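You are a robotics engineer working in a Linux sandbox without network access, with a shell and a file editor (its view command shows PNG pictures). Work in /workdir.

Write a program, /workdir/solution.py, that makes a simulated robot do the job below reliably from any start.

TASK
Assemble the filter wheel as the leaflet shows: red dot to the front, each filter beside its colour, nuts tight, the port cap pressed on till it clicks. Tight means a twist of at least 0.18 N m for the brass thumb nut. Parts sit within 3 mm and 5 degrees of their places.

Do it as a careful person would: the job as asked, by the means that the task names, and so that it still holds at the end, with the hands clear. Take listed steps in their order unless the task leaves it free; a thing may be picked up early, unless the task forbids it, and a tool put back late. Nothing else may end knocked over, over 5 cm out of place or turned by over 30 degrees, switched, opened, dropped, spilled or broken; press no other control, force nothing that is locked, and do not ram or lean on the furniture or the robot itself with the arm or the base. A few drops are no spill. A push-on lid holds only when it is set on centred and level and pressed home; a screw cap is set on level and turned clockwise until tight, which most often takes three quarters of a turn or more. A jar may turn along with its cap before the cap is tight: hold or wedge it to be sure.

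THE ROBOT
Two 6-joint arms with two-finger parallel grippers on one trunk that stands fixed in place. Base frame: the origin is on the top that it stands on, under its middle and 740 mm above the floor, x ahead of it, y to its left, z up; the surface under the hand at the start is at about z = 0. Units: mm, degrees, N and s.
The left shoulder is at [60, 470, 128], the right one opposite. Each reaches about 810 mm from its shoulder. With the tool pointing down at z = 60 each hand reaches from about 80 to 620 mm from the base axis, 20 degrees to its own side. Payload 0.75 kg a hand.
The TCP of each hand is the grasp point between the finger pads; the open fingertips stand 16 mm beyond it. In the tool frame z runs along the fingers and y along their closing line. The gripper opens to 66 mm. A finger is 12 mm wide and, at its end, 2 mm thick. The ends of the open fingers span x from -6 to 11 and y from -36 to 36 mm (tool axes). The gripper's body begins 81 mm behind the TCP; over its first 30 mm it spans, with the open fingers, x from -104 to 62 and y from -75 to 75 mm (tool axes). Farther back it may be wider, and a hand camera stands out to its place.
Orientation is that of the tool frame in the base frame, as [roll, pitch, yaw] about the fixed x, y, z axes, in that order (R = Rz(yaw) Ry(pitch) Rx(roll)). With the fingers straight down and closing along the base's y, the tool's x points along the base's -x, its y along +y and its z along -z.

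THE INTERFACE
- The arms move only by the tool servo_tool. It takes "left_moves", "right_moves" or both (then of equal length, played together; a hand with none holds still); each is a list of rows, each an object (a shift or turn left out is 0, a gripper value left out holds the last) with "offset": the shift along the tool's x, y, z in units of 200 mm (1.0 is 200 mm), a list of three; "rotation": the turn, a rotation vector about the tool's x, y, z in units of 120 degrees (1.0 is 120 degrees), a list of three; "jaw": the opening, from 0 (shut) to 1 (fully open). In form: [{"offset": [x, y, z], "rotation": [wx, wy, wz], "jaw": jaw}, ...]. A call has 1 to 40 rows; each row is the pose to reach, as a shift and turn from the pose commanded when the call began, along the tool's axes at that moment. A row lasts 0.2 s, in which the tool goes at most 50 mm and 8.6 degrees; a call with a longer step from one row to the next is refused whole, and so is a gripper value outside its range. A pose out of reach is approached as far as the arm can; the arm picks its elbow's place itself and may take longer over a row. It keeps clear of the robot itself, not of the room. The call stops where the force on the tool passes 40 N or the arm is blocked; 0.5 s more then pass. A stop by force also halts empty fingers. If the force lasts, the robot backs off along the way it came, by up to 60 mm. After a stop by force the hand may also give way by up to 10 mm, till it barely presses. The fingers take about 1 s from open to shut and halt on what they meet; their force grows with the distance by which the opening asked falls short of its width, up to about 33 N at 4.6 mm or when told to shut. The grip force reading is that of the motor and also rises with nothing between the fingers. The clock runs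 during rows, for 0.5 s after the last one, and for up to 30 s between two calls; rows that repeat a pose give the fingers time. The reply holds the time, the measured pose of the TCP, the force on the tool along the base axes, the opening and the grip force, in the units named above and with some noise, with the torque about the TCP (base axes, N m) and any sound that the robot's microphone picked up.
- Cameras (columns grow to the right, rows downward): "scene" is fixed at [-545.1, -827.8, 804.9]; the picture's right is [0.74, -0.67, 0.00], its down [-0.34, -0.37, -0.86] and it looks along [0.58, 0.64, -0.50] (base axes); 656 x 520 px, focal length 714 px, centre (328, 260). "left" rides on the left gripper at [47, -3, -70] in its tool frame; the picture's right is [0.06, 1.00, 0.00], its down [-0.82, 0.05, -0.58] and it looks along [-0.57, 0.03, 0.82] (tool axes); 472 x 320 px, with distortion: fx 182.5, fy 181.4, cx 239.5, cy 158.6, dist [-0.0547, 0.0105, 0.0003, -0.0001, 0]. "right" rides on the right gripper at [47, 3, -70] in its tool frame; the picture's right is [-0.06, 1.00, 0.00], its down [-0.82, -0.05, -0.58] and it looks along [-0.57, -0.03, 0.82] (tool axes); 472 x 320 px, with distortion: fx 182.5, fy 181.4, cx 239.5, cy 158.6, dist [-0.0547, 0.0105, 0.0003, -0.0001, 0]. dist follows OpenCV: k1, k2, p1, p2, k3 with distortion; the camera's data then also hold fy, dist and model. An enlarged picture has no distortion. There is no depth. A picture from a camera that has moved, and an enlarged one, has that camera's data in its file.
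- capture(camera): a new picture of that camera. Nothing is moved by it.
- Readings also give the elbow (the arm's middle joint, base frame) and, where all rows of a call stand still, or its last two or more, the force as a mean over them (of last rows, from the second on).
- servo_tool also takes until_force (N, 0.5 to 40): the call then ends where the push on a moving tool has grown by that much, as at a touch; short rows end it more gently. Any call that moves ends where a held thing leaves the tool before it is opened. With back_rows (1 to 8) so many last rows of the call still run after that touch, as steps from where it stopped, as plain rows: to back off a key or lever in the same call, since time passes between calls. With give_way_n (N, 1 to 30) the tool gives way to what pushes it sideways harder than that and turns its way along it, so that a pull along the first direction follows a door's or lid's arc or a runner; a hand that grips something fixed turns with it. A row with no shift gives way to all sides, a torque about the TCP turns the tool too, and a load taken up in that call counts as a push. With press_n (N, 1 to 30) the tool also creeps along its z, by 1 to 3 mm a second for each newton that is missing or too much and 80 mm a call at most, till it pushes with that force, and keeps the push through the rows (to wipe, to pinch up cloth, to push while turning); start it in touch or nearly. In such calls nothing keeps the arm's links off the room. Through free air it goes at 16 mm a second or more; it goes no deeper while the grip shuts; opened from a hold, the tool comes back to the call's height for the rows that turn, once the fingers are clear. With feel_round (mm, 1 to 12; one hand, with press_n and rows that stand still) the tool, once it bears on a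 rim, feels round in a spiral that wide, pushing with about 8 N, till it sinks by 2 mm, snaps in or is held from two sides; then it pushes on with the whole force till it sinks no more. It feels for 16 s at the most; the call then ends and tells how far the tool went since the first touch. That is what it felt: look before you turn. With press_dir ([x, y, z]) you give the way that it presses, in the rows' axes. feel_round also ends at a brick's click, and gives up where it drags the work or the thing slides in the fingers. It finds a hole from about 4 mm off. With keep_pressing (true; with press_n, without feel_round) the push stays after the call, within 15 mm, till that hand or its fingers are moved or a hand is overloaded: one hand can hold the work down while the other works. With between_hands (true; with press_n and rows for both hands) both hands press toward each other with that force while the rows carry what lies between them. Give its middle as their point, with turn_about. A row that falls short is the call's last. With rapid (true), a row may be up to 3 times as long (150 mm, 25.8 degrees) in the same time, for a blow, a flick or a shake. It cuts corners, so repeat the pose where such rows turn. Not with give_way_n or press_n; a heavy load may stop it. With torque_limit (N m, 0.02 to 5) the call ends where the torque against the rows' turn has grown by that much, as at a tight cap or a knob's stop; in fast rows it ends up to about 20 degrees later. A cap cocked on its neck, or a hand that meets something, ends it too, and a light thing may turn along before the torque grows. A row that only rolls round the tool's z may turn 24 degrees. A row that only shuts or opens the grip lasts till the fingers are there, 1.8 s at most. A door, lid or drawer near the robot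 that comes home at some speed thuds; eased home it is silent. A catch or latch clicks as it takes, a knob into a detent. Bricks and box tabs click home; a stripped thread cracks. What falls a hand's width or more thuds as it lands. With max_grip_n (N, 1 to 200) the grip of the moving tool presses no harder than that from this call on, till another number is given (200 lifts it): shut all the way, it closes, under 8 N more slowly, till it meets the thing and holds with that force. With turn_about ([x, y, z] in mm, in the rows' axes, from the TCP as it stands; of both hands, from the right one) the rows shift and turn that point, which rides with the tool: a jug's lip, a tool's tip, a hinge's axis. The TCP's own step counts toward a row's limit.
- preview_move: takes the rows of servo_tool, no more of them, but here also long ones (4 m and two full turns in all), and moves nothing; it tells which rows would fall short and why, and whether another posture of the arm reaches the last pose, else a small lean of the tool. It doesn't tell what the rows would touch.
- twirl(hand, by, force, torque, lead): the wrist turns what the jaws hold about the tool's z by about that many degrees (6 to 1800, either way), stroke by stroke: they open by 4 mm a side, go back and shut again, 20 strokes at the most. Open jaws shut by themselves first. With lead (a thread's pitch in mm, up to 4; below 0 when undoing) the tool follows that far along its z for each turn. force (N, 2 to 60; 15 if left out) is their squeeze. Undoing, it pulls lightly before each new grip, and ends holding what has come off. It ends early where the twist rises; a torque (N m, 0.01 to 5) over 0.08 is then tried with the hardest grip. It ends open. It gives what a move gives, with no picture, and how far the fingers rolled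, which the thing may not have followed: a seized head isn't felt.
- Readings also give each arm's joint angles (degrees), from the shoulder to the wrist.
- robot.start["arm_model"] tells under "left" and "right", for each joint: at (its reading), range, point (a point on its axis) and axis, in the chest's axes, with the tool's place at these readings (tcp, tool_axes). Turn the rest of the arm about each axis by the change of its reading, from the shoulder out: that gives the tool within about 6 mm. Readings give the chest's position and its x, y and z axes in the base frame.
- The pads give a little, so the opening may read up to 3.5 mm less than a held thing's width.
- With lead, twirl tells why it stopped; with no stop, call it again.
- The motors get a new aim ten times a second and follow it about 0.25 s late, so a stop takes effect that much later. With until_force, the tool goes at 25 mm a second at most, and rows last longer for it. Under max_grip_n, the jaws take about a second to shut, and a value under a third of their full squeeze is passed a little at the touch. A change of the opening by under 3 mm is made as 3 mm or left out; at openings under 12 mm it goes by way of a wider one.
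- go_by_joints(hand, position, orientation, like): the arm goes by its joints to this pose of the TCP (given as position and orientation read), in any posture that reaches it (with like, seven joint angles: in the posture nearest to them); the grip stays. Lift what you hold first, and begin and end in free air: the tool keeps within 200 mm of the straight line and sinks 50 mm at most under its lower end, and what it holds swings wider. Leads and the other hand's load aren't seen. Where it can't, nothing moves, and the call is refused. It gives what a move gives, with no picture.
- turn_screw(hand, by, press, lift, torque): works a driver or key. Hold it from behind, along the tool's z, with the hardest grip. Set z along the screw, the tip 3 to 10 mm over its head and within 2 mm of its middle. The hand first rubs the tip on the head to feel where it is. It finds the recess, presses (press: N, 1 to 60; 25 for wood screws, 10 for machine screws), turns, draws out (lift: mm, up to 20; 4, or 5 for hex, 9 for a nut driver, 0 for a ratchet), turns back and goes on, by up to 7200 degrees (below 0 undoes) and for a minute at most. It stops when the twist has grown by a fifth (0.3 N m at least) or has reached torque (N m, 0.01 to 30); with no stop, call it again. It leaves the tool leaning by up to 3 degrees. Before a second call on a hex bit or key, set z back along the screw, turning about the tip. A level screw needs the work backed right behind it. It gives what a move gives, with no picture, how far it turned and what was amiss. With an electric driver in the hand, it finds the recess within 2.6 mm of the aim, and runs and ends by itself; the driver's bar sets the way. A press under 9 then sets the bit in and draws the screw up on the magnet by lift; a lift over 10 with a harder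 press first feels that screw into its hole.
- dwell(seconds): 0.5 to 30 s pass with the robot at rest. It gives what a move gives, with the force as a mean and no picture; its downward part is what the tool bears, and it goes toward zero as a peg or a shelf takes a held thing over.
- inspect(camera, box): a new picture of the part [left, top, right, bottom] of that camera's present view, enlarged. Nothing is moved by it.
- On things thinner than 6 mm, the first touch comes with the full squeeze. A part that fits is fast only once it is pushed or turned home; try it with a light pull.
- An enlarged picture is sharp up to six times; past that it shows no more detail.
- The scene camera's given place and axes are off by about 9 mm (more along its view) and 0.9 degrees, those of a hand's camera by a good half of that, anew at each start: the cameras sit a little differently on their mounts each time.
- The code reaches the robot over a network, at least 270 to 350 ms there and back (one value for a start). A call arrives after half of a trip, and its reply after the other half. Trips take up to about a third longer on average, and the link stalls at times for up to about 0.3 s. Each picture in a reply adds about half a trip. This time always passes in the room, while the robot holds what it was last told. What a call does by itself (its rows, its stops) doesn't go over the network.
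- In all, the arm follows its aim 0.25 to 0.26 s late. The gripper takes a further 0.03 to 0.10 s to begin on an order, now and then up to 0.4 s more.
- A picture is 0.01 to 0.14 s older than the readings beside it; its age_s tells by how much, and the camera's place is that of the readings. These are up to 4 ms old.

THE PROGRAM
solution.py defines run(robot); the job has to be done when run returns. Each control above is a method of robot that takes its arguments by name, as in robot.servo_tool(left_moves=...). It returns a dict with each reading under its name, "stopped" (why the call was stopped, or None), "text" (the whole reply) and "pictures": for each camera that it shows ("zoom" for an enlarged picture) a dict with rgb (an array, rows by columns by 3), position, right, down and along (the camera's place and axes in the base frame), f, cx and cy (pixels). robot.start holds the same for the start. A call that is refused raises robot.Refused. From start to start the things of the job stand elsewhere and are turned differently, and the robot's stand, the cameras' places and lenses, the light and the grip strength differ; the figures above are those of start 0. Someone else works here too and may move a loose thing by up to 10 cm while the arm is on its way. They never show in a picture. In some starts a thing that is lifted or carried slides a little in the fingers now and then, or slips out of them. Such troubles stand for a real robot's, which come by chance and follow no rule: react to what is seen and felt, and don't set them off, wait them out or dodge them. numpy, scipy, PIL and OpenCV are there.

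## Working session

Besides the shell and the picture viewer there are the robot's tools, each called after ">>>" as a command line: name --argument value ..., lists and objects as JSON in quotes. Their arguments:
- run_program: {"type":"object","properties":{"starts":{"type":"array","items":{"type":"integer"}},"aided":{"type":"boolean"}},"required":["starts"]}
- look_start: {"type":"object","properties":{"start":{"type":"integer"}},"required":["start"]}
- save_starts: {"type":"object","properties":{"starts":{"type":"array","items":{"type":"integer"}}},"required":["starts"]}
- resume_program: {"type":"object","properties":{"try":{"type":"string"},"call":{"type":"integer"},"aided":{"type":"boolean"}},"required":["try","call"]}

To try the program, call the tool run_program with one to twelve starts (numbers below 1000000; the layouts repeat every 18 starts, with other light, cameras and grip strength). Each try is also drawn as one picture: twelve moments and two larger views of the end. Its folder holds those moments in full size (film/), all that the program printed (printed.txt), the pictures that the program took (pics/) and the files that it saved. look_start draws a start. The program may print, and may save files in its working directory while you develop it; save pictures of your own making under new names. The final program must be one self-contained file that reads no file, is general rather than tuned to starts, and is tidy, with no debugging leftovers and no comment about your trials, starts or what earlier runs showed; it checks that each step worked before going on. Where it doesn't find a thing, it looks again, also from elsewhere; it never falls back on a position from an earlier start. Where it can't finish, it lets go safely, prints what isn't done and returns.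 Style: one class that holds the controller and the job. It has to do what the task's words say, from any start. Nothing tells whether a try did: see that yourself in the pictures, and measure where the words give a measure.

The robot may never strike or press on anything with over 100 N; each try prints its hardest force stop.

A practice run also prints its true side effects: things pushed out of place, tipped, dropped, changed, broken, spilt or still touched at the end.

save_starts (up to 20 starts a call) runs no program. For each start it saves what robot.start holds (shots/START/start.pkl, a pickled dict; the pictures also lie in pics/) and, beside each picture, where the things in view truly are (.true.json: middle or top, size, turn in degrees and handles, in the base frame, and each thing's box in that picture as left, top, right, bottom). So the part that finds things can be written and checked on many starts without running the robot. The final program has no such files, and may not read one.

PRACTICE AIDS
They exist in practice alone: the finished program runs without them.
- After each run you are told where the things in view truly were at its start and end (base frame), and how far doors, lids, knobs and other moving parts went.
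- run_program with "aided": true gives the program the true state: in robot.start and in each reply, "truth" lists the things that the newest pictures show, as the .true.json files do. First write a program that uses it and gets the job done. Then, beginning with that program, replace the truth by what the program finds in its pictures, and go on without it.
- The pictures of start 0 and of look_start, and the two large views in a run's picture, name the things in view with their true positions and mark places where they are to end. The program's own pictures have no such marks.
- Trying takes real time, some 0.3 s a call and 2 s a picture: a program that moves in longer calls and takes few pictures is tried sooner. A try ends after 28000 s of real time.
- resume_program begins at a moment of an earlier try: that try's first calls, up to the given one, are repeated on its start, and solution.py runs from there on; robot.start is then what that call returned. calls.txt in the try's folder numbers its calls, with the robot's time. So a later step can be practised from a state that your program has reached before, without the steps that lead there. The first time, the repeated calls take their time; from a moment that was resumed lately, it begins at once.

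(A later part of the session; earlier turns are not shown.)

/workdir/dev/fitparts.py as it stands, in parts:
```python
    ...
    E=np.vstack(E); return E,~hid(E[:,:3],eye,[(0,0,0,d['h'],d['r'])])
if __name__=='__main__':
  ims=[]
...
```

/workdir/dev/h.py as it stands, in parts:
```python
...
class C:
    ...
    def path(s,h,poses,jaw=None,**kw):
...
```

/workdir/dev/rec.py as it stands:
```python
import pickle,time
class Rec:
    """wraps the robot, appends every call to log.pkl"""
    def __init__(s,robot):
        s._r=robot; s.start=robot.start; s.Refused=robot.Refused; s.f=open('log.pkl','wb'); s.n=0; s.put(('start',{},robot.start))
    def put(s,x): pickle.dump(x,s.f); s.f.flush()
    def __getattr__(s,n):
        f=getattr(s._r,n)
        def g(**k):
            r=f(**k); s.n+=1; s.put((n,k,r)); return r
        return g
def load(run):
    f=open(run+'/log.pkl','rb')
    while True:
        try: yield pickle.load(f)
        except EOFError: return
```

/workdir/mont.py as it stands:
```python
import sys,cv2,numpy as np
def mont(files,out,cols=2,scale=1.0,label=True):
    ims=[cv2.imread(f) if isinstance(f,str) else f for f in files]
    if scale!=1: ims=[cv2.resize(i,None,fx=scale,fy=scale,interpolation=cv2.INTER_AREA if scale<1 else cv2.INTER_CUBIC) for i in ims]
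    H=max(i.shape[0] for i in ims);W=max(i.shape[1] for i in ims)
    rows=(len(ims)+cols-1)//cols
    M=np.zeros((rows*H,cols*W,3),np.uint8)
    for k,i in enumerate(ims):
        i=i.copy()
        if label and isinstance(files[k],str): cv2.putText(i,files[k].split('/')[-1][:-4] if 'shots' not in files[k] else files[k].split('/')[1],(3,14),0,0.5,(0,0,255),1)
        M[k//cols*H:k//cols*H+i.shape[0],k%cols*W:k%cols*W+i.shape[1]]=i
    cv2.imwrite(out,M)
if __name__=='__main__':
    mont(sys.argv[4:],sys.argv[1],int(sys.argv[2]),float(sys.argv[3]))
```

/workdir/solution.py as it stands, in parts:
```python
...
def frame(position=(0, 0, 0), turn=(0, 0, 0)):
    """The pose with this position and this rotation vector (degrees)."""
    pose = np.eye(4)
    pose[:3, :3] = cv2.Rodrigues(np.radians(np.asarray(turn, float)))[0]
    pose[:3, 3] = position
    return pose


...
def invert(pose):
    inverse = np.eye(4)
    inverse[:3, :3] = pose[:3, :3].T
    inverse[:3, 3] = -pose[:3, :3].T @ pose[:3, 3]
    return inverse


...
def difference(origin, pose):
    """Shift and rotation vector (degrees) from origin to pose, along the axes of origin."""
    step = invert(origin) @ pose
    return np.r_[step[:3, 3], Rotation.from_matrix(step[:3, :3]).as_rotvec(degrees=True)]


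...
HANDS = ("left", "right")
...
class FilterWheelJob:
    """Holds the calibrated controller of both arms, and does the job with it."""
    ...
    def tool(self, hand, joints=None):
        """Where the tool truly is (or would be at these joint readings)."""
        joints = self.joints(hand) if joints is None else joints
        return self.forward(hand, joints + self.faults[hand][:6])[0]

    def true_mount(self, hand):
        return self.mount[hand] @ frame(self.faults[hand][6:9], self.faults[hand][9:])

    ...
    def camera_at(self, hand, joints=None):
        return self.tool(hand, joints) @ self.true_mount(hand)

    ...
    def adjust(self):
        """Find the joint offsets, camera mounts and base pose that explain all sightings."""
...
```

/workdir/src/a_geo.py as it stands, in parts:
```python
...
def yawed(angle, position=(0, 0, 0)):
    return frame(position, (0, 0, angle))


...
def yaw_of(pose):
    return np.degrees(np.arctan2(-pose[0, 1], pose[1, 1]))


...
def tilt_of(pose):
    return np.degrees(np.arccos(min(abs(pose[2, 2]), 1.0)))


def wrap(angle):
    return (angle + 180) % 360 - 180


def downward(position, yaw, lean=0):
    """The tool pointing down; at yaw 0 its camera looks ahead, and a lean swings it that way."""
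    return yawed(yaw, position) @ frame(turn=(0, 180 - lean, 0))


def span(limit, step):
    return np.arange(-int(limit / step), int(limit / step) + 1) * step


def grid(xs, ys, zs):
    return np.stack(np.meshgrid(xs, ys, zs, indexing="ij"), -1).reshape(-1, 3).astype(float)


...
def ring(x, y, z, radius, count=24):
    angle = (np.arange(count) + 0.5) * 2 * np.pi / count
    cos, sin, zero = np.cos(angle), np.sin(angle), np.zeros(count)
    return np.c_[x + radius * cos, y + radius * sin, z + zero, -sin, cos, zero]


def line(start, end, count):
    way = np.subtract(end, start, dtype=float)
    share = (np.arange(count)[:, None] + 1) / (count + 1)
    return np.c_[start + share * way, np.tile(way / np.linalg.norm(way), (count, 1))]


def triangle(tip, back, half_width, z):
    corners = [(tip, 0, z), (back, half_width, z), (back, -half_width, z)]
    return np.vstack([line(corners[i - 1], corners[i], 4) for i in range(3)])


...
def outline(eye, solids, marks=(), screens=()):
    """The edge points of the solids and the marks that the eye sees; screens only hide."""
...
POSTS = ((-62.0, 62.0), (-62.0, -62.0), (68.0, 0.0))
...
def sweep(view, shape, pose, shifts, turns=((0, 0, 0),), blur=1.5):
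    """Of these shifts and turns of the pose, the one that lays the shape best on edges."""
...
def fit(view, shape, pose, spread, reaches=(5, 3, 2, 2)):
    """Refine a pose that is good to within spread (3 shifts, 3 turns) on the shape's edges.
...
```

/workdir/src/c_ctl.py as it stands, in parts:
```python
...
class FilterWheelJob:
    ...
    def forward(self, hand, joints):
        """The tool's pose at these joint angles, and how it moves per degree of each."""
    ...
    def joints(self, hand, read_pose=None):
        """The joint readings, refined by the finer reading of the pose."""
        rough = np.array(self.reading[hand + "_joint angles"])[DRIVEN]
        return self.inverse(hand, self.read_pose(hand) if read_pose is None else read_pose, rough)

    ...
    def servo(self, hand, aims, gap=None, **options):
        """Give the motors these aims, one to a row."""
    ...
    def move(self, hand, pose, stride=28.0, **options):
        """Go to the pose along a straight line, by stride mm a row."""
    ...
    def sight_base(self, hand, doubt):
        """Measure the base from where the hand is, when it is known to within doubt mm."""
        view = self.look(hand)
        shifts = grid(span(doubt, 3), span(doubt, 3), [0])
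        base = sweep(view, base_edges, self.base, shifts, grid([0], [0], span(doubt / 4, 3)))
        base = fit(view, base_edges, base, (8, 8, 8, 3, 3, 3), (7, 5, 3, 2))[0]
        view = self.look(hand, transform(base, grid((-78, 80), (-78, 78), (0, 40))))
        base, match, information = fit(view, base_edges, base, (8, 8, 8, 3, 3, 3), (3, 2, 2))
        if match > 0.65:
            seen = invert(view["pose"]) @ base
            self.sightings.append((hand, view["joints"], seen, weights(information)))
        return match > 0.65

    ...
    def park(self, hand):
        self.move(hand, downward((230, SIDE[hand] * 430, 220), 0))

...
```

```bash
cd /workdir && cat > /tmp/v.py <<'E'
import sys,pickle,glob; sys.path[:0]=['src','dev','.']
from solution import *
np.set_printoptions(precision=2,suppress=True,linewidth=200)
R={h:[] for h in HANDS}; F=[]; E={}; S=[]; NS=[]
for run in sorted(glob.glob('runs/012*')):
    d,V,fing=pickle.load(open(run+'/data.pkl','rb')); j=FilterWheelJob.__new__(FilterWheelJob); j.__dict__=d
    for h,q,seen,w in j.sightings:
        if q is not None: R[h].append(difference(j.base,j.camera_at(h,q)@seen))
    CU,ST=pickle.load(open(run+'/close.pkl','rb')); n=0
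    for h,L,q0,w0,a0,qt,a1,q1,tag in ST:
        if tag is None: continue
        e=j.tool(h,q1)[:3,3]-j.tool(h,qt)[:3,3]; E.setdefault(tag,[]).append([np.hypot(*e[:2]),abs(e[2]),*abs(q1-qt)])
        if tag=='settle': n+=1; S.append((qt-q0,w0,q1-q0,a1-a0))
        if tag=='final': NS.append(n); n=0
    S0=[s for s in j.sightings]; j.sightings=[s for s in S0 if s[1] is not None]; f0={h:j.faults[h].copy() for h in HANDS}; j.adjust()
    for h in HANDS:
        A=j.true_mount(h); B=j.mount[h]@frame(fing[h][6:9],fing[h][9:]); F.append(difference(frame((0,0,10)),A@invert(B)@frame((0,0,10))))
for h in HANDS: print(h,np.mean(R[h],0),np.std(R[h],0))
print('finger frame in tool (base-only calib)',np.mean(F,0),np.std(F,0))
for k,v in E.items(): print(k,len(v),'\n',np.percentile(v,[50,90,100],axis=0))
print('settle its',np.bincount(NS))
S=np.array(S)
for i in range(6):
    want,w0,got=S[:,0,i],S[:,1,i],S[:,2,i]; m=abs(want)>.012; rev=m&(np.sign(want)!=w0); same=m&~rev
    print(i,'rev',rev.sum(),np.percentile(((got-want)*np.sign(want))[rev],[10,50,90]) if rev.any() else '','same',same.sum(),np.percentile(((got-want)*np.sign(want))[same],[10,50,90]) if same.any() else '','still',np.percentile(got[~m],[2,50,98]))
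E
python3 /tmp/v.py
```

```text
left [-0.03  0.01  0.02  0.06 -0.03  0.01] [0.32 0.22 0.27 0.11 0.16 0.11]
right [-0.02 -0.03  0.05 -0.04  0.02 -0.  ] [0.27 0.25 0.29 0.1  0.07 0.06]
finger frame in tool (base-only calib) [-0.56  0.03  2.17  0.02  0.43 -0.04] [0.24 0.26 1.29 0.17 0.14 0.33]
down 134 
 [[1.36 0.85 0.16 0.14 0.16 0.15 0.22 0.83]
 [2.85 2.59 0.35 0.42 0.53 0.33 0.51 1.34]
 [6.   6.78 0.68 1.14 2.27 0.54 1.61 1.61]]
settle 426 
 [[1.14 1.12 0.09 0.16 0.15 0.17 0.23 0.81]
 [2.24 3.25 0.28 0.59 0.41 0.38 0.53 1.24]
 [6.14 5.82 0.65 1.04 1.   0.59 1.05 1.63]]
final 67 
 [[1.07 0.61 0.14 0.15 0.18 0.16 0.15 0.9 ]
 [1.98 2.89 0.27 0.5  0.38 0.31 0.45 1.22]
 [2.78 3.82 0.37 0.91 0.69 0.43 0.81 1.41]]
settle its [ 5  4  4  3  0  1  0  0 50]
0 rev 199 [-0.04  0.13  0.31] same 11 [-0.02  0.1   0.34] still [-0.25  0.    0.29]
1 rev 226 [-0.11  0.26  0.7 ] same 39 [-0.07  0.06  0.3 ] still [-0.25  0.03  0.32]
2 rev 216 [-0.1   0.19  0.47] same 48 [-0.21  0.08  0.39] still [-0.33  0.03  0.42]
3 rev 296 [-0.1   0.17  0.4 ] same 74 [-0.08  0.15  0.35] still [-0.32  0.01  0.3 ]
4 rev 298 [-0.07  0.25  0.55] same 91 [-0.16  0.19  0.48] still [-0.36 -0.01  0.54]
5 rev 292 [0.59 0.97 1.3 ] same 2 [-0.06  0.02  0.1 ] still [-0.62  0.01  0.59]
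```

```bash
cd /workdir && cat > /tmp/v.py <<'E'
import sys,pickle,glob; sys.path[:0]=['src','dev','.']
import numpy as np, cv2
np.set_printoptions(precision=2,suppress=True,linewidth=220,floatmode='fixed',sign=' ')
CU,ST=pickle.load(open('runs/012_start92/close.pkl','rb'))
for h,L,q0,w0,a0,qt,a1,q1,tag in ST[:28]:
    print(h[0],L,(tag or '----')[:4],'daim',np.clip(a1-a0,-9,9),'dq',np.clip(q1-q0,-9,9),'lag',a1-q1)
E
python3 /tmp/v.py
```

```text
l 3 ---- daim [ 0.03  1.81  9.00  0.02 -9.00 -0.19] dq [ 0.34  1.82  9.00 -0.06 -9.00  0.72] lag [ 0.56  0.60  0.11 -0.37 -0.51  0.26]
l 7 ---- daim [ 9.00  9.00 -9.00 -1.07 -4.91  9.00] dq [ 9.00  9.00 -9.00 -1.17 -5.20  9.00] lag [ 0.20  0.92 -0.92 -0.27 -0.22  0.24]
l 3 down daim [-1.12  5.40  8.32  0.83 -9.00 -2.63] dq [-0.99  5.55  7.53  0.53 -9.00 -2.51] lag [ 0.07  0.78 -0.13  0.02 -0.25  0.11]
l 1 down daim [-0.02  1.47  0.91 -0.42 -2.69  2.19] dq [-0.02  1.48  0.74 -0.15 -2.43  1.87] lag [ 0.07  0.76  0.04 -0.25 -0.51  0.44]
l 1 sett daim [ 0.00  0.00  0.16  0.44 -0.27 -2.27] dq [-0.00  0.05  0.20 -0.05 -0.47 -1.08] lag [ 0.07  0.71  0.00  0.25 -0.31 -0.75]
l 1 sett daim [ 0.00  0.00  0.00  0.14  0.69  1.40] dq [ 0.05  0.02  0.15  0.07  0.18  0.62] lag [ 0.02  0.69 -0.15  0.32  0.19  0.03]
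l 1 sett daim [ 0.00  0.00 -1.11  0.00  0.00 -1.72] dq [ 0.01  0.02 -0.45  0.30  0.07 -1.46] lag [ 0.01  0.67 -0.82  0.02  0.13 -0.22]
l 1 sett daim [ 0.00  0.00  1.18 -0.69 -0.63  2.37] dq [ 0.03  0.12  0.53 -0.66 -0.42  2.01] lag [-0.03  0.54 -0.17 -0.01 -0.08  0.13]
l 1 sett daim [ 0.00 -1.79 -1.19  0.63  0.94 -2.18] dq [-0.06 -1.24 -0.44  0.66  0.74 -1.95] lag [ 0.03 -0.01 -0.92 -0.04  0.13 -0.10]
l 1 sett daim [ 0.00  2.56  1.09 -0.65 -0.91  2.26] dq [-0.02  1.81  0.09 -0.64 -0.40  2.07] lag [ 0.05  0.74  0.08 -0.04 -0.39  0.09]
l 1 sett daim [ 0.00 -2.37  0.00  0.75  0.74 -2.45] dq [-0.03 -1.33  0.02  0.75  0.44 -2.67] lag [ 0.09 -0.30  0.05 -0.04 -0.08  0.31]
l 1 sett daim [ 0.00  2.08  0.00 -0.67 -0.86  2.76] dq [-0.02  1.02 -0.01 -0.61 -0.57  3.03] lag [ 0.10  0.76  0.07 -0.10 -0.37  0.03]
l 2 fina daim [ 0.41  0.48  0.87  0.63 -1.61 -2.85] dq [ 0.40  0.62  0.86  0.41 -1.64 -2.44] lag [ 0.12  0.62  0.07  0.12 -0.34 -0.38]
l 3 ---- daim [ 0.00 -9.00 -9.00 -0.39  9.00  1.36] dq [ 0.03 -8.26 -9.00 -0.31  9.00  0.78] lag [ 0.08 -0.19 -0.73  0.04  0.05  0.19]
l 12 ---- daim [-9.00  9.00 -9.00  0.49  9.00 -9.00] dq [-9.00  9.00 -9.00  0.49  9.00 -9.00] lag [ 0.02  0.27 -0.92  0.04  0.24  0.01]
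l 3 down daim [ 0.70  2.23  8.06 -0.72 -9.00  2.42] dq [ 0.49  2.16  7.35 -0.40 -9.00  2.10] lag [ 0.23  0.34 -0.21 -0.28 -0.37  0.33]
l 1 down daim [-0.49 -2.72  4.42  0.40 -3.44 -2.21] dq [-0.18 -0.93  4.76  0.14 -3.73 -1.77] lag [-0.07 -1.45 -0.54 -0.02 -0.09 -0.10]
l 1 sett daim [ 0.00 -0.23 -1.26  0.12  0.84  2.07] dq [-0.03 -0.29 -1.34 -0.03  1.03  1.77] lag [-0.05 -1.39 -0.46  0.13 -0.28  0.20]
l 1 sett daim [ 0.49  0.00  1.92 -0.43 -1.29 -2.21] dq [ 0.33 -0.02  1.15 -0.24 -1.05 -1.94] lag [ 0.11 -1.37  0.31 -0.07 -0.52 -0.06]
l 1 sett daim [-0.60  1.64 -1.07  0.52  0.86  2.34] dq [-0.39  0.07  0.20  0.41  0.06  2.27] lag [-0.10  0.19 -0.95  0.04  0.28  0.01]
l 1 sett daim [ 0.55  0.00 -0.34 -0.61  0.24 -2.53] dq [ 0.21  0.07 -0.78 -0.23  0.79 -2.57] lag [ 0.24  0.13 -0.51 -0.35 -0.27  0.05]
l 1 sett daim [ 0.00  0.00  1.36 -0.15 -1.13  2.69] dq [ 0.05  0.21  0.82 -0.37 -1.01  2.69] lag [ 0.19 -0.08  0.03 -0.12 -0.39  0.05]
l 1 sett daim [-0.47 -1.83 -1.30  0.71  1.02 -2.65] dq [-0.18 -0.16 -0.88  0.57  0.95 -2.23] lag [-0.11 -1.75 -0.39  0.03 -0.31 -0.37]
l 1 sett daim [ 0.46 -0.11  1.42 -0.57 -1.04  2.18] dq [ 0.17 -0.38  1.38 -0.34 -1.30  1.70] lag [ 0.18 -1.47 -0.34 -0.21 -0.05  0.11]
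l 1 sett daim [-0.47  1.83 -1.80  0.49  1.38 -2.12] dq [-0.11 -0.00 -1.33  0.06  1.32 -1.72] lag [-0.18  0.37 -0.81  0.22  0.00 -0.30]
l 4 fina daim [ 0.40  0.48  2.53  0.07 -2.42  2.20] dq [ 0.01  0.75  1.24  0.34 -1.77  1.49] lag [ 0.21  0.09  0.48 -0.06 -0.64  0.41]
l 4 ---- daim [ 0.00 -2.58 -9.00  0.00  9.00  0.07] dq [ 0.04 -2.56 -9.00 -0.01  9.00  0.43] lag [ 0.17  0.08 -0.52 -0.04  0.01  0.06]
l 11 ---- daim [-9.00 -9.00  9.00 -0.63 -9.00 -9.00] dq [-9.00 -9.00  9.00 -0.23 -9.00 -9.00] lag [ 0.16 -0.55 -0.24 -0.44 -0.02  0.06]
```

```bash
cd /workdir && cat runs/005_start1/solution.py | head -50; cat > /tmp/v.py <<'E'
import sys,pickle,glob; sys.path[:0]=['src','dev','.']
import numpy as np, cv2
np.set_printoptions(precision=2,suppress=True,linewidth=220,floatmode='fixed',sign=' ')
A=[]
for run in sorted(glob.glob('runs/012*')):
    CU,ST=pickle.load(open(run+'/close.pkl','rb'))
    for hh in ('left','right'):
        X=np.array([(q1-q0,a1-q1) for h,L,q0,w0,a0,qt,a1,q1,tag in ST if h==hh]); A.append(X)
        print(run[-3:],hh[0],'min',np.percentile(X[:,1],3,axis=0),'max',np.percentile(X[:,1],97,axis=0)) if len(A)<9 else 0
X=np.vstack(A)
for i in range(6):
    dq,lag=X[:,0,i],X[:,1,i]
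    print(i,*[ (np.array([lag[m].mean(),lag[m].std()]) if m.sum()>3 else None) for a,b in ((-999,-4),(-4,-1),(-1,-.25),(.25,1),(1,4),(4,999)) for m in [(dq>a)&(dq<b)]])
E
python3 /tmp/v.py
```

```text
import sys; sys.path.insert(0,'/workdir/dev')
from h import *
def run(robot):
    c=C(robot); h='left'
    try:
        c.go('right',[300,-330,260],D)
        p=np.array([280,80,130.])
        c.go(h,p,D); print(c.err(h))
        for i in range(2): c.r=c.robot.dwell(seconds=1); print('dwell',c.err(h))
        for ax in range(3):
            for sg in (1,-1):
                for i in range(8):
                    p[ax]+=sg*1.0; c.go(h,p); print(ax,sg,p,c.r['left_position'],c.err(h),c.r['left_ft_force'],c.r['clock'])
        print(c.r.keys())
        for k in range(3):
            p+=[3,-2,1]
            P=[]
            for i in range(16):
                a=6*(1-i/16)*(-1)**i
                P.append((p+a*np.array([0.8,0.1,0.6]),D))
            c.path(h,P+[(p,D)]); print('dither',c.err(h))
        print([ (n,round(r.get('_real',0),2)) for n,k,r,t in c.robot.log][-8:])
    finally: c.robot.save()
102 l min [-0.29 -2.16 -0.73  0.02 -0.75 -0.56] max [ 0.23  0.10  0.60  0.56  0.09  0.32]
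102 r min [-0.36 -1.76 -0.70 -0.22 -0.70 -0.70] max [ 0.22  0.46  0.51  0.54  0.12  0.52]
103 l min [-0.19 -1.33 -1.25 -0.46 -0.54 -0.32] max [ 0.60  0.58  0.31  0.27  0.58  0.52]
103 r min [-0.28 -1.55 -0.59 -0.40 -0.64 -0.25] max [ 0.33  0.36  0.49  0.33  0.10  0.57]
104 l min [-0.26 -1.35 -0.94 -0.54 -0.46 -0.65] max [ 0.42  0.72  0.26  0.65  0.35  0.65]
104 r min [-0.19 -1.45 -0.72 -0.37 -0.67 -0.30] max [ 0.34  0.51  0.35  0.37  0.16  0.59]
106 l min [-0.07 -0.97 -0.92 -0.65 -0.62 -0.09] max [ 0.85  1.09  0.38  0.02  0.25  0.86]
106 r min [-0.31 -1.82 -1.12 -0.38 -0.79 -0.46] max [ 0.18  0.53  0.84  0.40  0.32  0.45]
0 [ 0.08  0.37] [-0.16  0.24] [-0.09  0.16] [ 0.12  0.15] [ 0.19  0.15] [ 0.12  0.19]
1 [-0.82  0.54] [-0.75  0.63] [-1.11  0.47] [ 0.17  0.28] [ 0.24  0.33] [ 0.19  0.36]
2 [-0.62  0.44] [-0.53  0.19] [-0.64  0.22] [ 0.16  0.22] [ 0.10  0.27] [ 0.09  0.36]
3 None [-0.10  0.18] [-0.04  0.25] [ 0.12  0.26] None None
4 [-0.31  0.26] [-0.35  0.21] [-0.33  0.20] [-0.04  0.19] [-0.12  0.21] [ 0.02  0.30]
5 [-0.02  0.40] [-0.17  0.28] [-0.02  0.31] [ 0.02  0.26] [ 0.21  0.26] [ 0.26  0.37]
```

```bash
cd /workdir && cat > /tmp/foot.py <<'E'

import sys,pickle,time; sys.path.insert(0,'/workdir/dev')
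def run(robot):
    j=FilterWheelJob(robot); rs=np.random.RandomState(0); O=[]
    for h in HANDS: j.park(h)
    h='left'; A=np.array([.5,1.3,.9,.55,.65,.9])*[1,1,-1,1,1,1]
    j.move(h,downward((320,60,150),-30)); q0=j.aim[h].copy()
    def dith(k,n,per,end=0.): return [A*(end+(k-end)*(1-i/n))*(-1)**(i//per) for i in range(n)]
    P={'none':[],'k1.5n12':dith(1.5,12,1),'k1n8':dith(1,8,1),'k1.2n12p2':dith(1.2,12,2),'k2.5n16':dith(2.5,16,1),'k1.6-.6n8':dith(1.6,8,1,.6),'k2n6':dith(2,6,1)}
    for rep in range(12):
        for name,D in P.items():
            q=q0+rs.uniform(-1,1,6)*[1,1,2,1,2,2]
            j.servo(h,[q+rs.choice([-1,1],6)*rs.uniform(1,2,6)*[.7,1.3,1,.8,.8,1]]*2+[q]*2+[q+d for d in D]+[q])
            O.append((name,j.aim[h]-j.joints(h),j.forward(h,q)[1]))
        if rep==5:
            j.move(h,downward((300,350,150),100)); j.move(h,downward((320,60,150),-30)); q0=j.aim[h].copy()
    pickle.dump(O,open('o.pkl','wb'))
E
cat src/a_geo.py src/c_ctl.py /tmp/foot.py > solution.py; sed -i 's/span(doubt \/ 4, 3)/span(doubt \/ 4, 3)/' solution.py
```

```text
(no output)
```

>>> run_program --starts '[106,92]'

```text
start 106: the program ran to its end; ended at 344 s after 103 calls; force stops 0; side effects: none; picture: runs/013_start106/film.png
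truly, at the start (base frame, mm): thrust bush middle [289.0, -251.0, 5.0], turned 158.0 degrees; pocket wheel middle [261.0, -86.0, 11.0], turned 4.0 degrees; red filter cell middle [359.0, -86.0, 8.0], turned -158.0 degrees; orange filter cell middle [171.0, 41.0, 8.0], turned -101.0 degrees; yellow filter cell middle [466.0, -174.0, 8.0], turned -128.0 degrees; green filter cell middle [230.0, -203.0, 8.0], turned -97.0 degrees; teal filter cell middle [366.0, -303.0, 8.0], turned -123.0 degrees; blue filter cell middle [361.0, -143.0, 8.0], turned 94.0 degrees; purple filter cell middle [43.0, -95.0, 8.0], turned -173.0 degrees; grey filter cell middle [420.0, -117.0, 8.0], turned 116.0 degrees; clear wheel cover middle [238.0, 287.0, 13.0], turned -88.0 degrees; brass thumb nut middle [426.0, 211.0, 7.0], turned -43.0 degrees; brass thumb nut middle [359.0, 202.0, 7.0], turned -116.0 degrees; brass thumb nut middle [457.0, 358.0, 7.0], turned -18.0 degrees; port cap middle [393.0, 291.0, 6.0], turned -100.0 degrees; filter wheel leaflet middle [605.0, 103.0, 133.0], turned -90.0 degrees
truly, at the end (base frame, mm): thrust bush middle [289.0, -251.0, 5.0], turned 158.0 degrees; pocket wheel middle [261.0, -86.0, 11.0], turned 4.0 degrees; red filter cell middle [359.0, -86.0, 8.0], turned -158.0 degrees; orange filter cell middle [171.0, 41.0, 8.0], turned -101.0 degrees; yellow filter cell middle [466.0, -174.0, 8.0], turned -128.0 degrees; green filter cell middle [230.0, -203.0, 8.0], turned -97.0 degrees; teal filter cell middle [366.0, -303.0, 8.0], turned -123.0 degrees; blue filter cell middle [361.0, -143.0, 8.0], turned 94.0 degrees; purple filter cell middle [43.0, -95.0, 8.0], turned -173.0 degrees; grey filter cell middle [420.0, -117.0, 8.0], turned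 116.0 degrees; clear wheel cover middle [238.0, 287.0, 13.0], turned -88.0 degrees; brass thumb nut middle [426.0, 211.0, 7.0], turned -43.0 degrees; brass thumb nut middle [359.0, 202.0, 7.0], turned -116.0 degrees; brass thumb nut middle [457.0, 358.0, 7.0], turned -18.0 degrees; port cap middle [393.0, 291.0, 6.0], turned -100.0 degrees; filter wheel leaflet middle [605.0, 103.0, 133.0], turned -90.0 degrees

start 92: the program ran to its end; ended at 341 s after 103 calls; force stops 0; side effects: none; picture: runs/013_start92/film.png
truly, at the start (base frame, mm): thrust bush middle [458.0, -275.0, 5.0], turned 46.0 degrees; pocket wheel middle [168.0, -95.0, 11.0], turned -42.0 degrees; red filter cell middle [586.0, -174.0, 8.0], turned 51.0 degrees; orange filter cell middle [336.0, -162.0, 8.0], turned -132.0 degrees; yellow filter cell middle [269.0, -316.0, 8.0], turned 51.0 degrees; green filter cell middle [389.0, -314.0, 8.0], turned 2.0 degrees; teal filter cell middle [185.0, -226.0, 8.0], turned 89.0 degrees; blue filter cell middle [459.0, -218.0, 8.0], turned 18.0 degrees; purple filter cell middle [117.0, 30.0, 8.0], turned 126.0 degrees; grey filter cell middle [392.0, -209.0, 8.0], turned 66.0 degrees; clear wheel cover middle [191.0, 244.0, 13.0], turned 24.0 degrees; brass thumb nut middle [457.0, 58.0, 7.0], turned -56.0 degrees; brass thumb nut middle [456.0, 186.0, 7.0], turned -127.0 degrees; brass thumb nut middle [357.0, 218.0, 7.0], turned 89.0 degrees; port cap middle [379.0, 358.0, 6.0], turned -107.0 degrees; filter wheel leaflet middle [600.0, 107.0, 133.0], turned -89.0 degrees
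truly, at the end (base frame, mm): thrust bush middle [458.0, -275.0, 5.0], turned 46.0 degrees; pocket wheel middle [168.0, -95.0, 11.0], turned -42.0 degrees; red filter cell middle [586.0, -174.0, 8.0], turned 51.0 degrees; orange filter cell middle [336.0, -162.0, 8.0], turned -132.0 degrees; yellow filter cell middle [269.0, -316.0, 8.0], turned 51.0 degrees; green filter cell middle [389.0, -314.0, 8.0], turned 2.0 degrees; teal filter cell middle [185.0, -226.0, 8.0], turned 89.0 degrees; blue filter cell middle [459.0, -218.0, 8.0], turned 18.0 degrees; purple filter cell middle [117.0, 30.0, 8.0], turned 126.0 degrees; grey filter cell middle [392.0, -209.0, 8.0], turned 66.0 degrees; clear wheel cover middle [191.0, 244.0, 13.0], turned 24.0 degrees; brass thumb nut middle [457.0, 58.0, 7.0], turned -56.0 degrees; brass thumb nut middle [456.0, 186.0, 7.0], turned -127.0 degrees; brass thumb nut middle [357.0, 218.0, 7.0], turned 89.0 degrees; port cap middle [379.0, 358.0, 6.0], turned -107.0 degrees; filter wheel leaflet middle [600.0, 107.0, 133.0], turned -89.0 degrees
```

```bash
cd /workdir && cat > /tmp/v.py <<'E'
import pickle,glob,numpy as np
np.set_printoptions(precision=2,suppress=True,linewidth=220,floatmode='fixed',sign=' ')
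for run in sorted(glob.glob('runs/013*')):
    O=pickle.load(open(run+'/o.pkl','rb')); print(run)
    for name in dict.fromkeys(o[0] for o in O):
        L=np.array([o[1] for o in O if o[0]==name]); J=O[0][2]; a,b=L[:6],L[6:]; Z=np.vstack([a-a.mean(0),b-b.mean(0)])*1.1
        print(f'{name:10s}',a.mean(0),b.mean(0),'sd',Z.std(0),'xyz',(Z@J[:3].T).std(0))
E
python3 /tmp/v.py
```

```text
runs/013_start106
none       [ 0.00 -0.88 -0.23  0.04 -0.15 -0.04] [-0.10 -0.52 -0.61  0.07 -0.29 -0.08] sd [ 0.15  0.80  0.66  0.14  0.42  0.21] xyz [ 1.11  1.94  6.58]
k1.5n12    [-0.11 -0.60 -0.32 -0.04 -0.17 -0.19] [-0.12 -0.49 -0.54  0.05 -0.00 -0.19] sd [ 0.08  0.27  0.26  0.08  0.20  0.12] xyz [ 0.67  0.78  1.67]
k1n8       [-0.10 -0.44 -0.38  0.01 -0.08 -0.24] [-0.12 -0.53 -0.40  0.06 -0.08 -0.16] sd [ 0.08  0.32  0.30  0.07  0.16  0.13] xyz [ 0.84  0.60  2.62]
k1.2n12p2  [-0.02 -0.50 -0.19 -0.03 -0.25 -0.16] [-0.12 -0.32 -0.49 -0.03 -0.12 -0.22] sd [ 0.12  0.21  0.26  0.11  0.13  0.15] xyz [ 0.93  0.76  1.25]
k2.5n16    [ 0.01 -0.56 -0.45 -0.06  0.04 -0.06] [-0.11 -0.35 -0.36  0.05  0.00 -0.22] sd [ 0.08  0.31  0.32  0.05  0.22  0.10] xyz [ 0.84  1.02  2.12]
k1.6-.6n8  [ 0.04 -0.52 -0.36  0.04 -0.01  0.03] [-0.04 -0.34 -0.30  0.09 -0.17 -0.04] sd [ 0.12  0.17  0.29  0.11  0.17  0.21] xyz [ 0.88  1.02  1.71]
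k2n6       [-0.05 -0.60 -0.44  0.01 -0.10 -0.11] [ 0.03 -0.43 -0.38  0.01 -0.22 -0.11] sd [ 0.14  0.21  0.33  0.05  0.17  0.16] xyz [ 1.26  0.86  1.01]
runs/013_start92
none       [ 0.02 -0.86 -0.38  0.11  0.00 -0.02] [-0.01 -0.73 -0.56 -0.02 -0.28  0.10] sd [ 0.10  0.79  0.40  0.19  0.32  0.19] xyz [ 1.20  1.61  7.03]
k1.5n12    [ 0.05 -0.59 -0.50  0.03  0.04  0.04] [ 0.04 -0.57 -0.51 -0.06 -0.03 -0.06] sd [ 0.05  0.10  0.13  0.09  0.10  0.08] xyz [ 0.58  0.55  0.88]
k1n8       [ 0.04 -0.56 -0.37 -0.03 -0.10  0.10] [ 0.02 -0.62 -0.31 -0.07 -0.05 -0.04] sd [ 0.04  0.29  0.14  0.09  0.13  0.08] xyz [ 0.43  0.23  2.68]
k1.2n12p2  [ 0.03 -0.40 -0.45 -0.03 -0.07 -0.06] [ 0.06 -0.47 -0.42 -0.06  0.00  0.04] sd [ 0.06  0.09  0.15  0.05  0.13  0.14] xyz [ 0.57  0.54  0.70]
k2.5n16    [ 0.05 -0.43 -0.59 -0.01  0.04 -0.06] [ 0.01 -0.41 -0.42 -0.01 -0.02  0.06] sd [ 0.04  0.11  0.16  0.09  0.11  0.12] xyz [ 0.42  0.45  0.86]
k1.6-.6n8  [ 0.05 -0.52 -0.48  0.01 -0.05  0.07] [ 0.05 -0.50 -0.50  0.03  0.03  0.10] sd [ 0.07  0.08  0.21  0.08  0.12  0.12] xyz [ 0.52  0.54  0.92]
k2n6       [ 0.03 -0.55 -0.49  0.02  0.07  0.07] [ 0.04 -0.56 -0.53 -0.04  0.15  0.10] sd [ 0.05  0.11  0.19  0.10  0.19  0.11] xyz [ 0.40  0.52  1.15]
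```

```bash
cd /workdir && cat > /tmp/v.py <<'E'
import sys,pickle,glob; sys.path[:0]=['src','dev','.']
from mont import mont
import cv2
D={}
for run in sorted(glob.glob('runs/012*')):
    CU,ST=pickle.load(open(run+'/close.pkl','rb'))
    for t,v,z in CU: D.setdefault(t['name'],[]).append(z['rgb'][:,:,::-1])
print({k:len(v) for k,v in D.items()})
ims=[]
for k in ('thrust bush','grey filter cell','brass thumb nut','port cap','yellow filter cell'):
    L=[cv2.resize(i[:318,77:395],(200,200),interpolation=cv2.INTER_AREA) for i in D[k][:7]]; ims+=L+[L[0]*0]*(7-len(L))
mont(ims,'/tmp/a.png',7)
mont(D['clear wheel cover'][:6],'/tmp/b.png',3)
E
python3 /tmp/v.py
```

```text
{'clear wheel cover': 10, 'brass thumb nut': 10, 'port cap': 9, 'thrust bush': 7, 'pocket wheel': 10, 'grey filter cell': 8, 'red filter cell': 7, 'yellow filter cell': 6}
```

View /tmp/a.png

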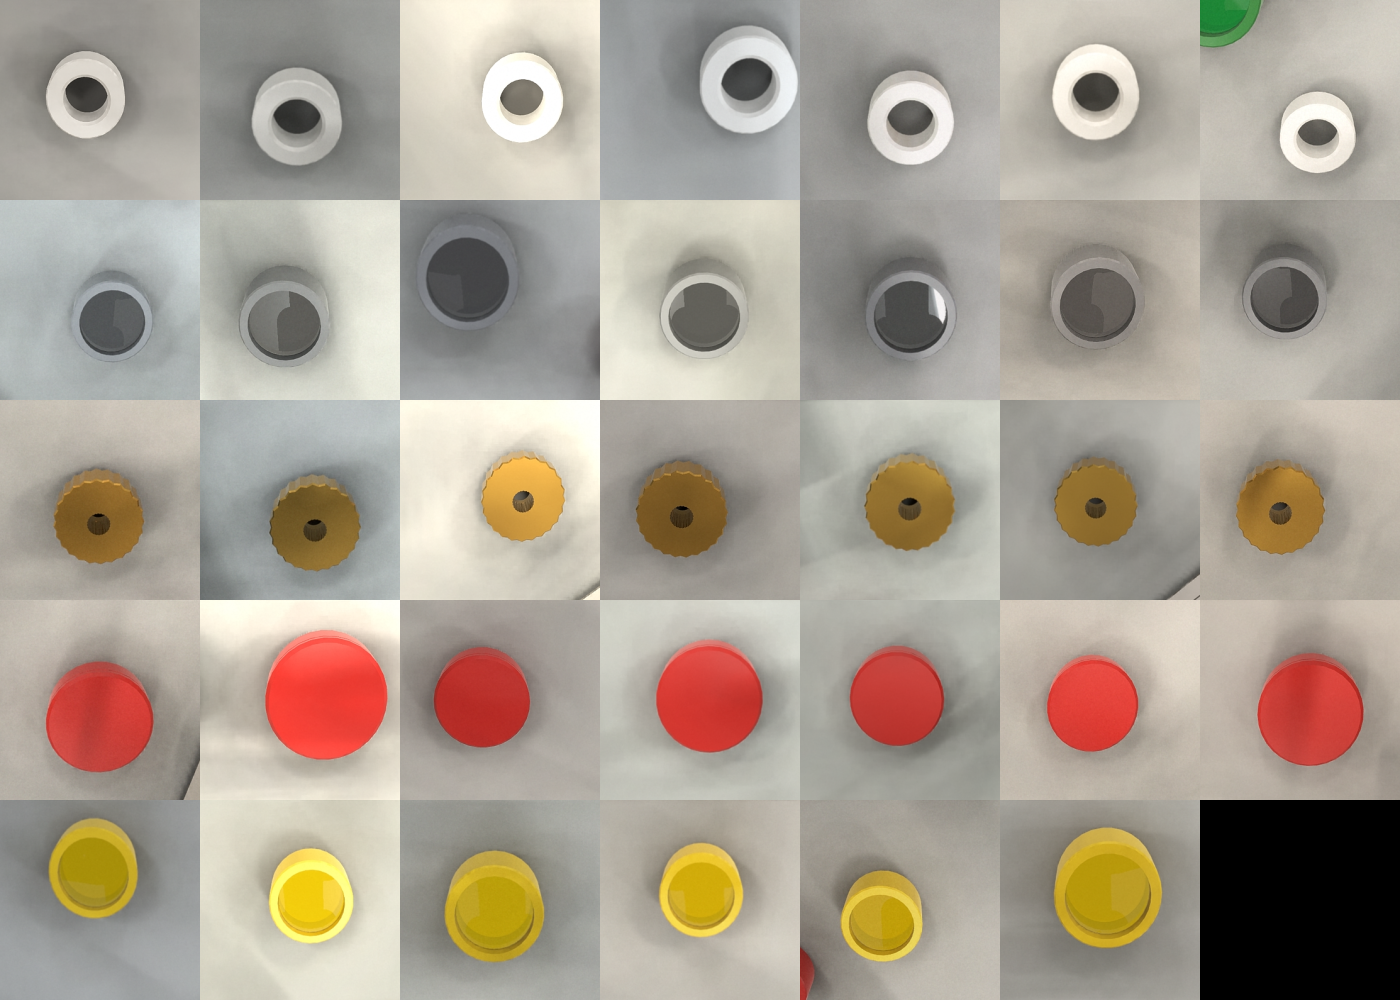

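View /tmp/b.png

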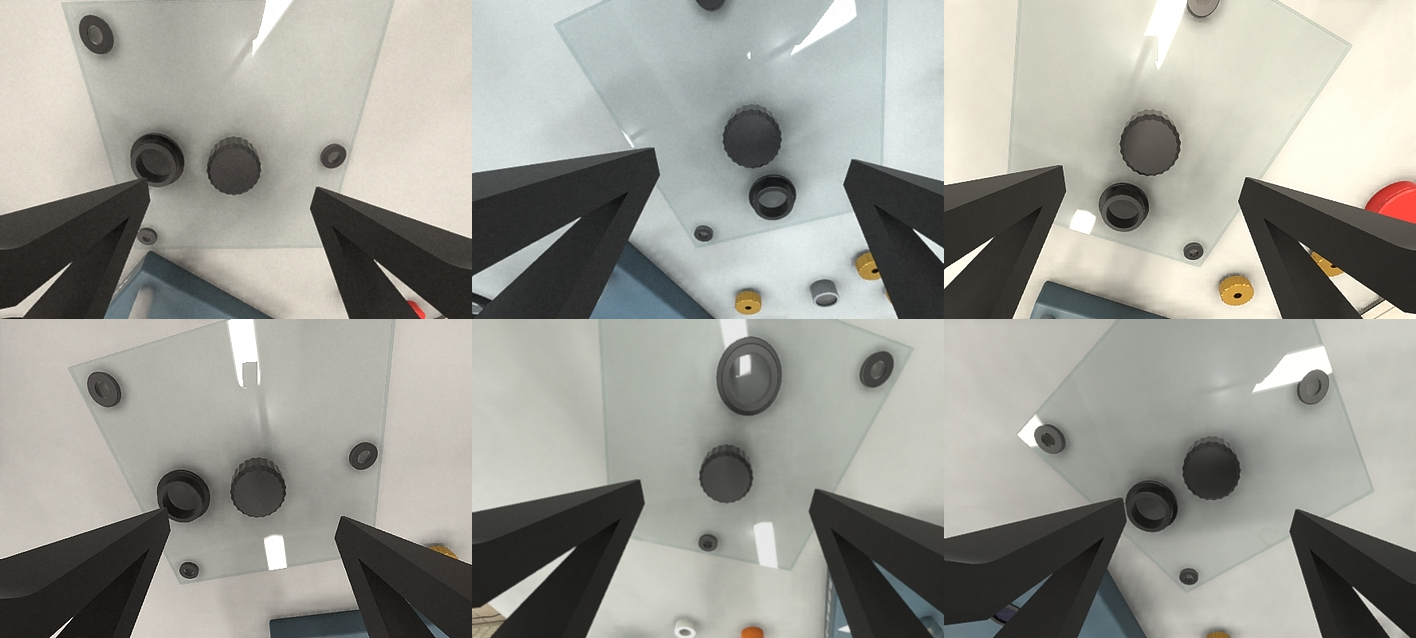

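```bash
cd /workdir && cat > dev/dims.py <<'E'
import sys,pickle,glob; sys.path[:0]=['src','dev','.']
from a_geo import *
np.set_printoptions(precision=2,suppress=True,linewidth=200)
def full(v): return dict(v,pixels=v['rgb'].astype('f4'))
def rnd(d): return lambda eye: outline(eye,[(0,0,d['foot'],d['h'],d['r'])],[ring(0,0,d['hi'],d['ri'],32)] if 'ri' in d else [])
def cover(d):
    def f(eye):
        z=d['z']; so=[(0,0,d['kb'],d['kz'],d['kr']),(-42,0,d['fz'],d['pz'],d['pr']),(-42,0,d['f0'],d['fz'],d['fr'])]+[(x,y,d['e0'],d['ez'],d['er']) for x,y in POSTS]
        m=[ring(-42,0,d['pz'],d['pi'])]+[ring(x,y,d['ez'],d['ei'],12) for x,y in POSTS]
        m+=[line((x,-74,z),(x,74,z),10) for x in (d['xf'],d['xb'])]+[line((-74,y,z),(78,y,z),10) for y in (-d['hy'],d['hy'])]
        return outline(eye,so,m)
    return f
def wheel(d):
    def f(eye):
        m=[triangle(-12.9,-6.16,3.88,d['hz'])]
        for k in range(8):
            c,s=-np.cos(k*np.pi/4),-np.sin(k*np.pi/4)
            m+=[ring(d['dR']*c,d['dR']*s,d['z'],d['dr'],10)]+([ring(42*c,42*s,d['z'],d['pr'])] if k else [])
        return outline(eye,[(0,0,d['foot'],d['z'],d['R']),(0,0,d['z'],d['hz'],d['hr'])],m)
    return f
M={'thrust bush':(rnd,dict(foot=0,h=10,r=11,hi=10,ri=6.3)),'cell':(rnd,dict(foot=1,h=15,r=12.5,hi=15,ri=10)),'brass thumb nut':(rnd,dict(foot=0,h=13.5,r=12.7,hi=14,ri=3.35)),'port cap':(rnd,dict(foot=0,h=11.5,r=16.4)),
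 'clear wheel cover':(cover,dict(z=3,kb=8,kz=26,kr=15,fz=4.4,pz=15,pr=13.36,f0=3,fr=16.4,e0=0,ez=3.1,er=7.43,pi=10.35,ei=3.5,xf=-74,xb=78,hy=74)),
 'pocket wheel':(wheel,dict(foot=0,z=8,R=58.3,hz=22,hr=12.8,dR=21.45,dr=5.15,pr=13.79))}
D={}
for run in sorted(glob.glob('runs/012*')):
    for t,v,z in pickle.load(open(run+'/close.pkl','rb'))[0]: D.setdefault('cell' if 'cell' in t['name'] else t['name'],[]).append((t,full(z),run))
if __name__=='__main__':
  for n,(mk,d) in M.items():
    print(n); O=[]
    for t,z,run in D[n]:
        big=t['size'][0]>100; P0=yawed(t['yaw']+90 if big else 0,(*t['centre'][:2],0))
        if 'cover' in n: P0=P0@frame((-2,0,0))
        P=sweep(z,mk(d),P0,grid(span(14,1),span(14,1),[0]),grid([0],[0],span(4,2)) if big else [(0,0,0)],2.5)
        P,q,I=fit(z,mk(d),P,(2,2,3,.4,.4,3),(8,5,3,2)); e=invert(frame(P0[:3,3]))@P
        O.append(np.r_[int(run.split('start')[1]),t['centre'][:2],e[:3,3],wrap(yaw_of(P)-yaw_of(P0)),tilt_of(P),q])
    print(np.array(O)[:10])
E
python3 dev/dims.py
```

```text
thrust bush
[[ 102.    443.   -183.     -0.03   -5.     -3.12    0.      0.15    0.96]
 [ 103.    451.   -287.      2.83   -0.21   -4.31   -0.      0.17    0.85]
 [ 104.    156.     68.      4.5     0.1    -3.74   -0.      0.25    0.8 ]
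 [ 106.    289.   -251.     -9.56   -5.07   -1.81    0.      0.2     0.81]
 [  92.    458.   -275.      0.18    3.06   -1.61    0.01    0.31    0.81]
 [  93.    459.   -274.     -4.02   -1.99   -4.68   -0.      0.09    0.85]
 [  96.    318.   -403.      8.82   -2.41   -2.81   -0.      0.2     0.83]]
cell
[[ 103.    372.     77.      3.64    1.29   -0.51   -0.      0.21    0.85]
 [ 103.    392.   -445.      0.6    -0.33   -1.99   -0.      0.3     0.91]
 [ 104.    372.   -167.      4.58    2.61   -0.43   -0.      0.25    0.98]
 [ 104.    250.   -249.      7.13    0.76    0.45   -0.      0.27    0.9 ]
 [ 106.    359.    -86.      2.     -3.      0.      0.      0.      0.  ]
 [ 106.    466.   -174.     -9.14   -8.11   -0.25    0.      0.28    0.96]
 [ 106.    420.   -117.     -8.26   -7.93   -0.44   -0.      0.27    0.71]
 [  90.    448.    153.      0.25    1.97    0.49   -0.      0.19    0.99]
 [  90.    384.   -358.     -4.2    -2.44    0.34   -0.      0.22    1.  ]
 [  90.    117.   -210.     -1.68   -0.37    0.03    0.01    0.23    0.82]]
brass thumb nut
[[102.   399.    81.     2.34  -2.82  -0.99   0.     0.29   0.66]
 [103.   351.     4.     4.17   0.62  -1.09   0.     0.04   0.72]
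 [104.   456.   207.     0.72   7.81  -0.05  -0.     0.26   0.81]
 [106.   426.   211.    -1.75  -6.91  -1.44   0.     0.27   0.62]
 [ 90.   400.   187.    -1.47   1.62  -0.3   -0.     0.21   0.74]
 [ 92.   457.    59.    -3.85   1.04  -0.63  -0.     0.12   0.64]
 [ 93.   270.   295.    -4.95  -1.    -0.19  -0.     0.2    0.72]
 [ 96.   415.    72.     5.92  -0.64  -2.28  -0.     0.26   0.66]
 [ 97.   457.   120.    -7.59   4.37  -3.1    0.01   0.49   0.68]
 [ 99.   378.    46.     1.39  -1.23  -0.11  -0.     0.15   0.76]]
port cap
[[102.   465.    90.     1.93  -2.26   1.15   0.     0.34   0.92]
 [104.   424.   326.    -3.82   6.21   1.29  -0.     0.34   0.97]
 [106.   393.   291.    -1.35  -6.96   0.78  -0.     0.28   1.  ]
 [ 90.   381.   314.    -4.1    1.18   1.53   0.     0.3    1.  ]
 [ 92.   378.   358.    -6.1    1.22   0.41  -0.     0.33   0.97]
 [ 93.   428.   230.    -4.78  -0.32   0.55   0.     0.29   1.  ]
 [ 96.   447.   173.     5.44   0.04  -1.13   0.     0.24   0.99]
 [ 97.   407.   173.    -8.02   4.24  -0.66   0.     0.19   1.  ]
 [ 99.   418.   131.     1.87  -1.26   1.19   0.     0.37   1.  ]]
clear wheel cover
[[102.   229.   100.     3.91   1.85   0.32   0.36   0.93   0.5 ]
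 [103.   205.    83.     2.86   0.12  -1.14   0.3    0.43   0.72]
 [104.   257.   290.    -2.18   2.81  -0.31   1.17   0.35   0.73]
 [106.   238.   287.     2.38  -1.32   1.31  -2.37   1.32   0.53]
 [ 90.   165.   233.    -0.76  -1.14  -1.76   0.51   0.32   0.67]
 [ 92.   191.   244.    -6.7    4.19  -0.32  -0.6    1.31   0.42]
 [ 93.   137.   241.    -4.91  -3.35   3.16  -1.37   0.26   0.42]
 [ 96.   167.   178.     9.85   0.31   1.58  -0.59   0.96   0.52]
 [ 97.   270.   175.    -3.67   4.19   0.03   0.84   0.82   0.55]
 [ 99.   226.    64.     0.65  -2.49  -0.79   1.57   1.79   0.59]]
pocket wheel
[[ 102.    206.   -218.      0.09   -3.53   -2.63   -0.51    0.07    0.94]
 [ 103.    241.   -302.      3.29   -0.91   -3.12    0.22    0.16    0.95]
 [ 104.    200.   -101.      5.5     0.65   -2.25    1.52    0.39    0.98]
 [ 106.    261.    -86.     -6.73   -5.16   -2.7    -1.35    0.16    0.89]
 [  90.    311.   -110.     -1.89   -0.64   -2.76   -0.27    0.19    0.94]
 [  92.    168.    -95.     -1.53   -2.43   -2.52    0.31    0.23    0.96]
 [  93.    306.   -140.     -3.27   -2.29   -3.08    0.51    0.29    0.95]
 [  96.    289.   -253.      7.9    -1.27   -2.5     0.34    0.27    0.97]
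 [  97.    179.   -180.     -5.01    1.65   -2.45    0.59    0.43    0.95]
 [  99.    219.   -314.      0.6    -2.48   -2.83   -0.15    0.34    0.98]]
```

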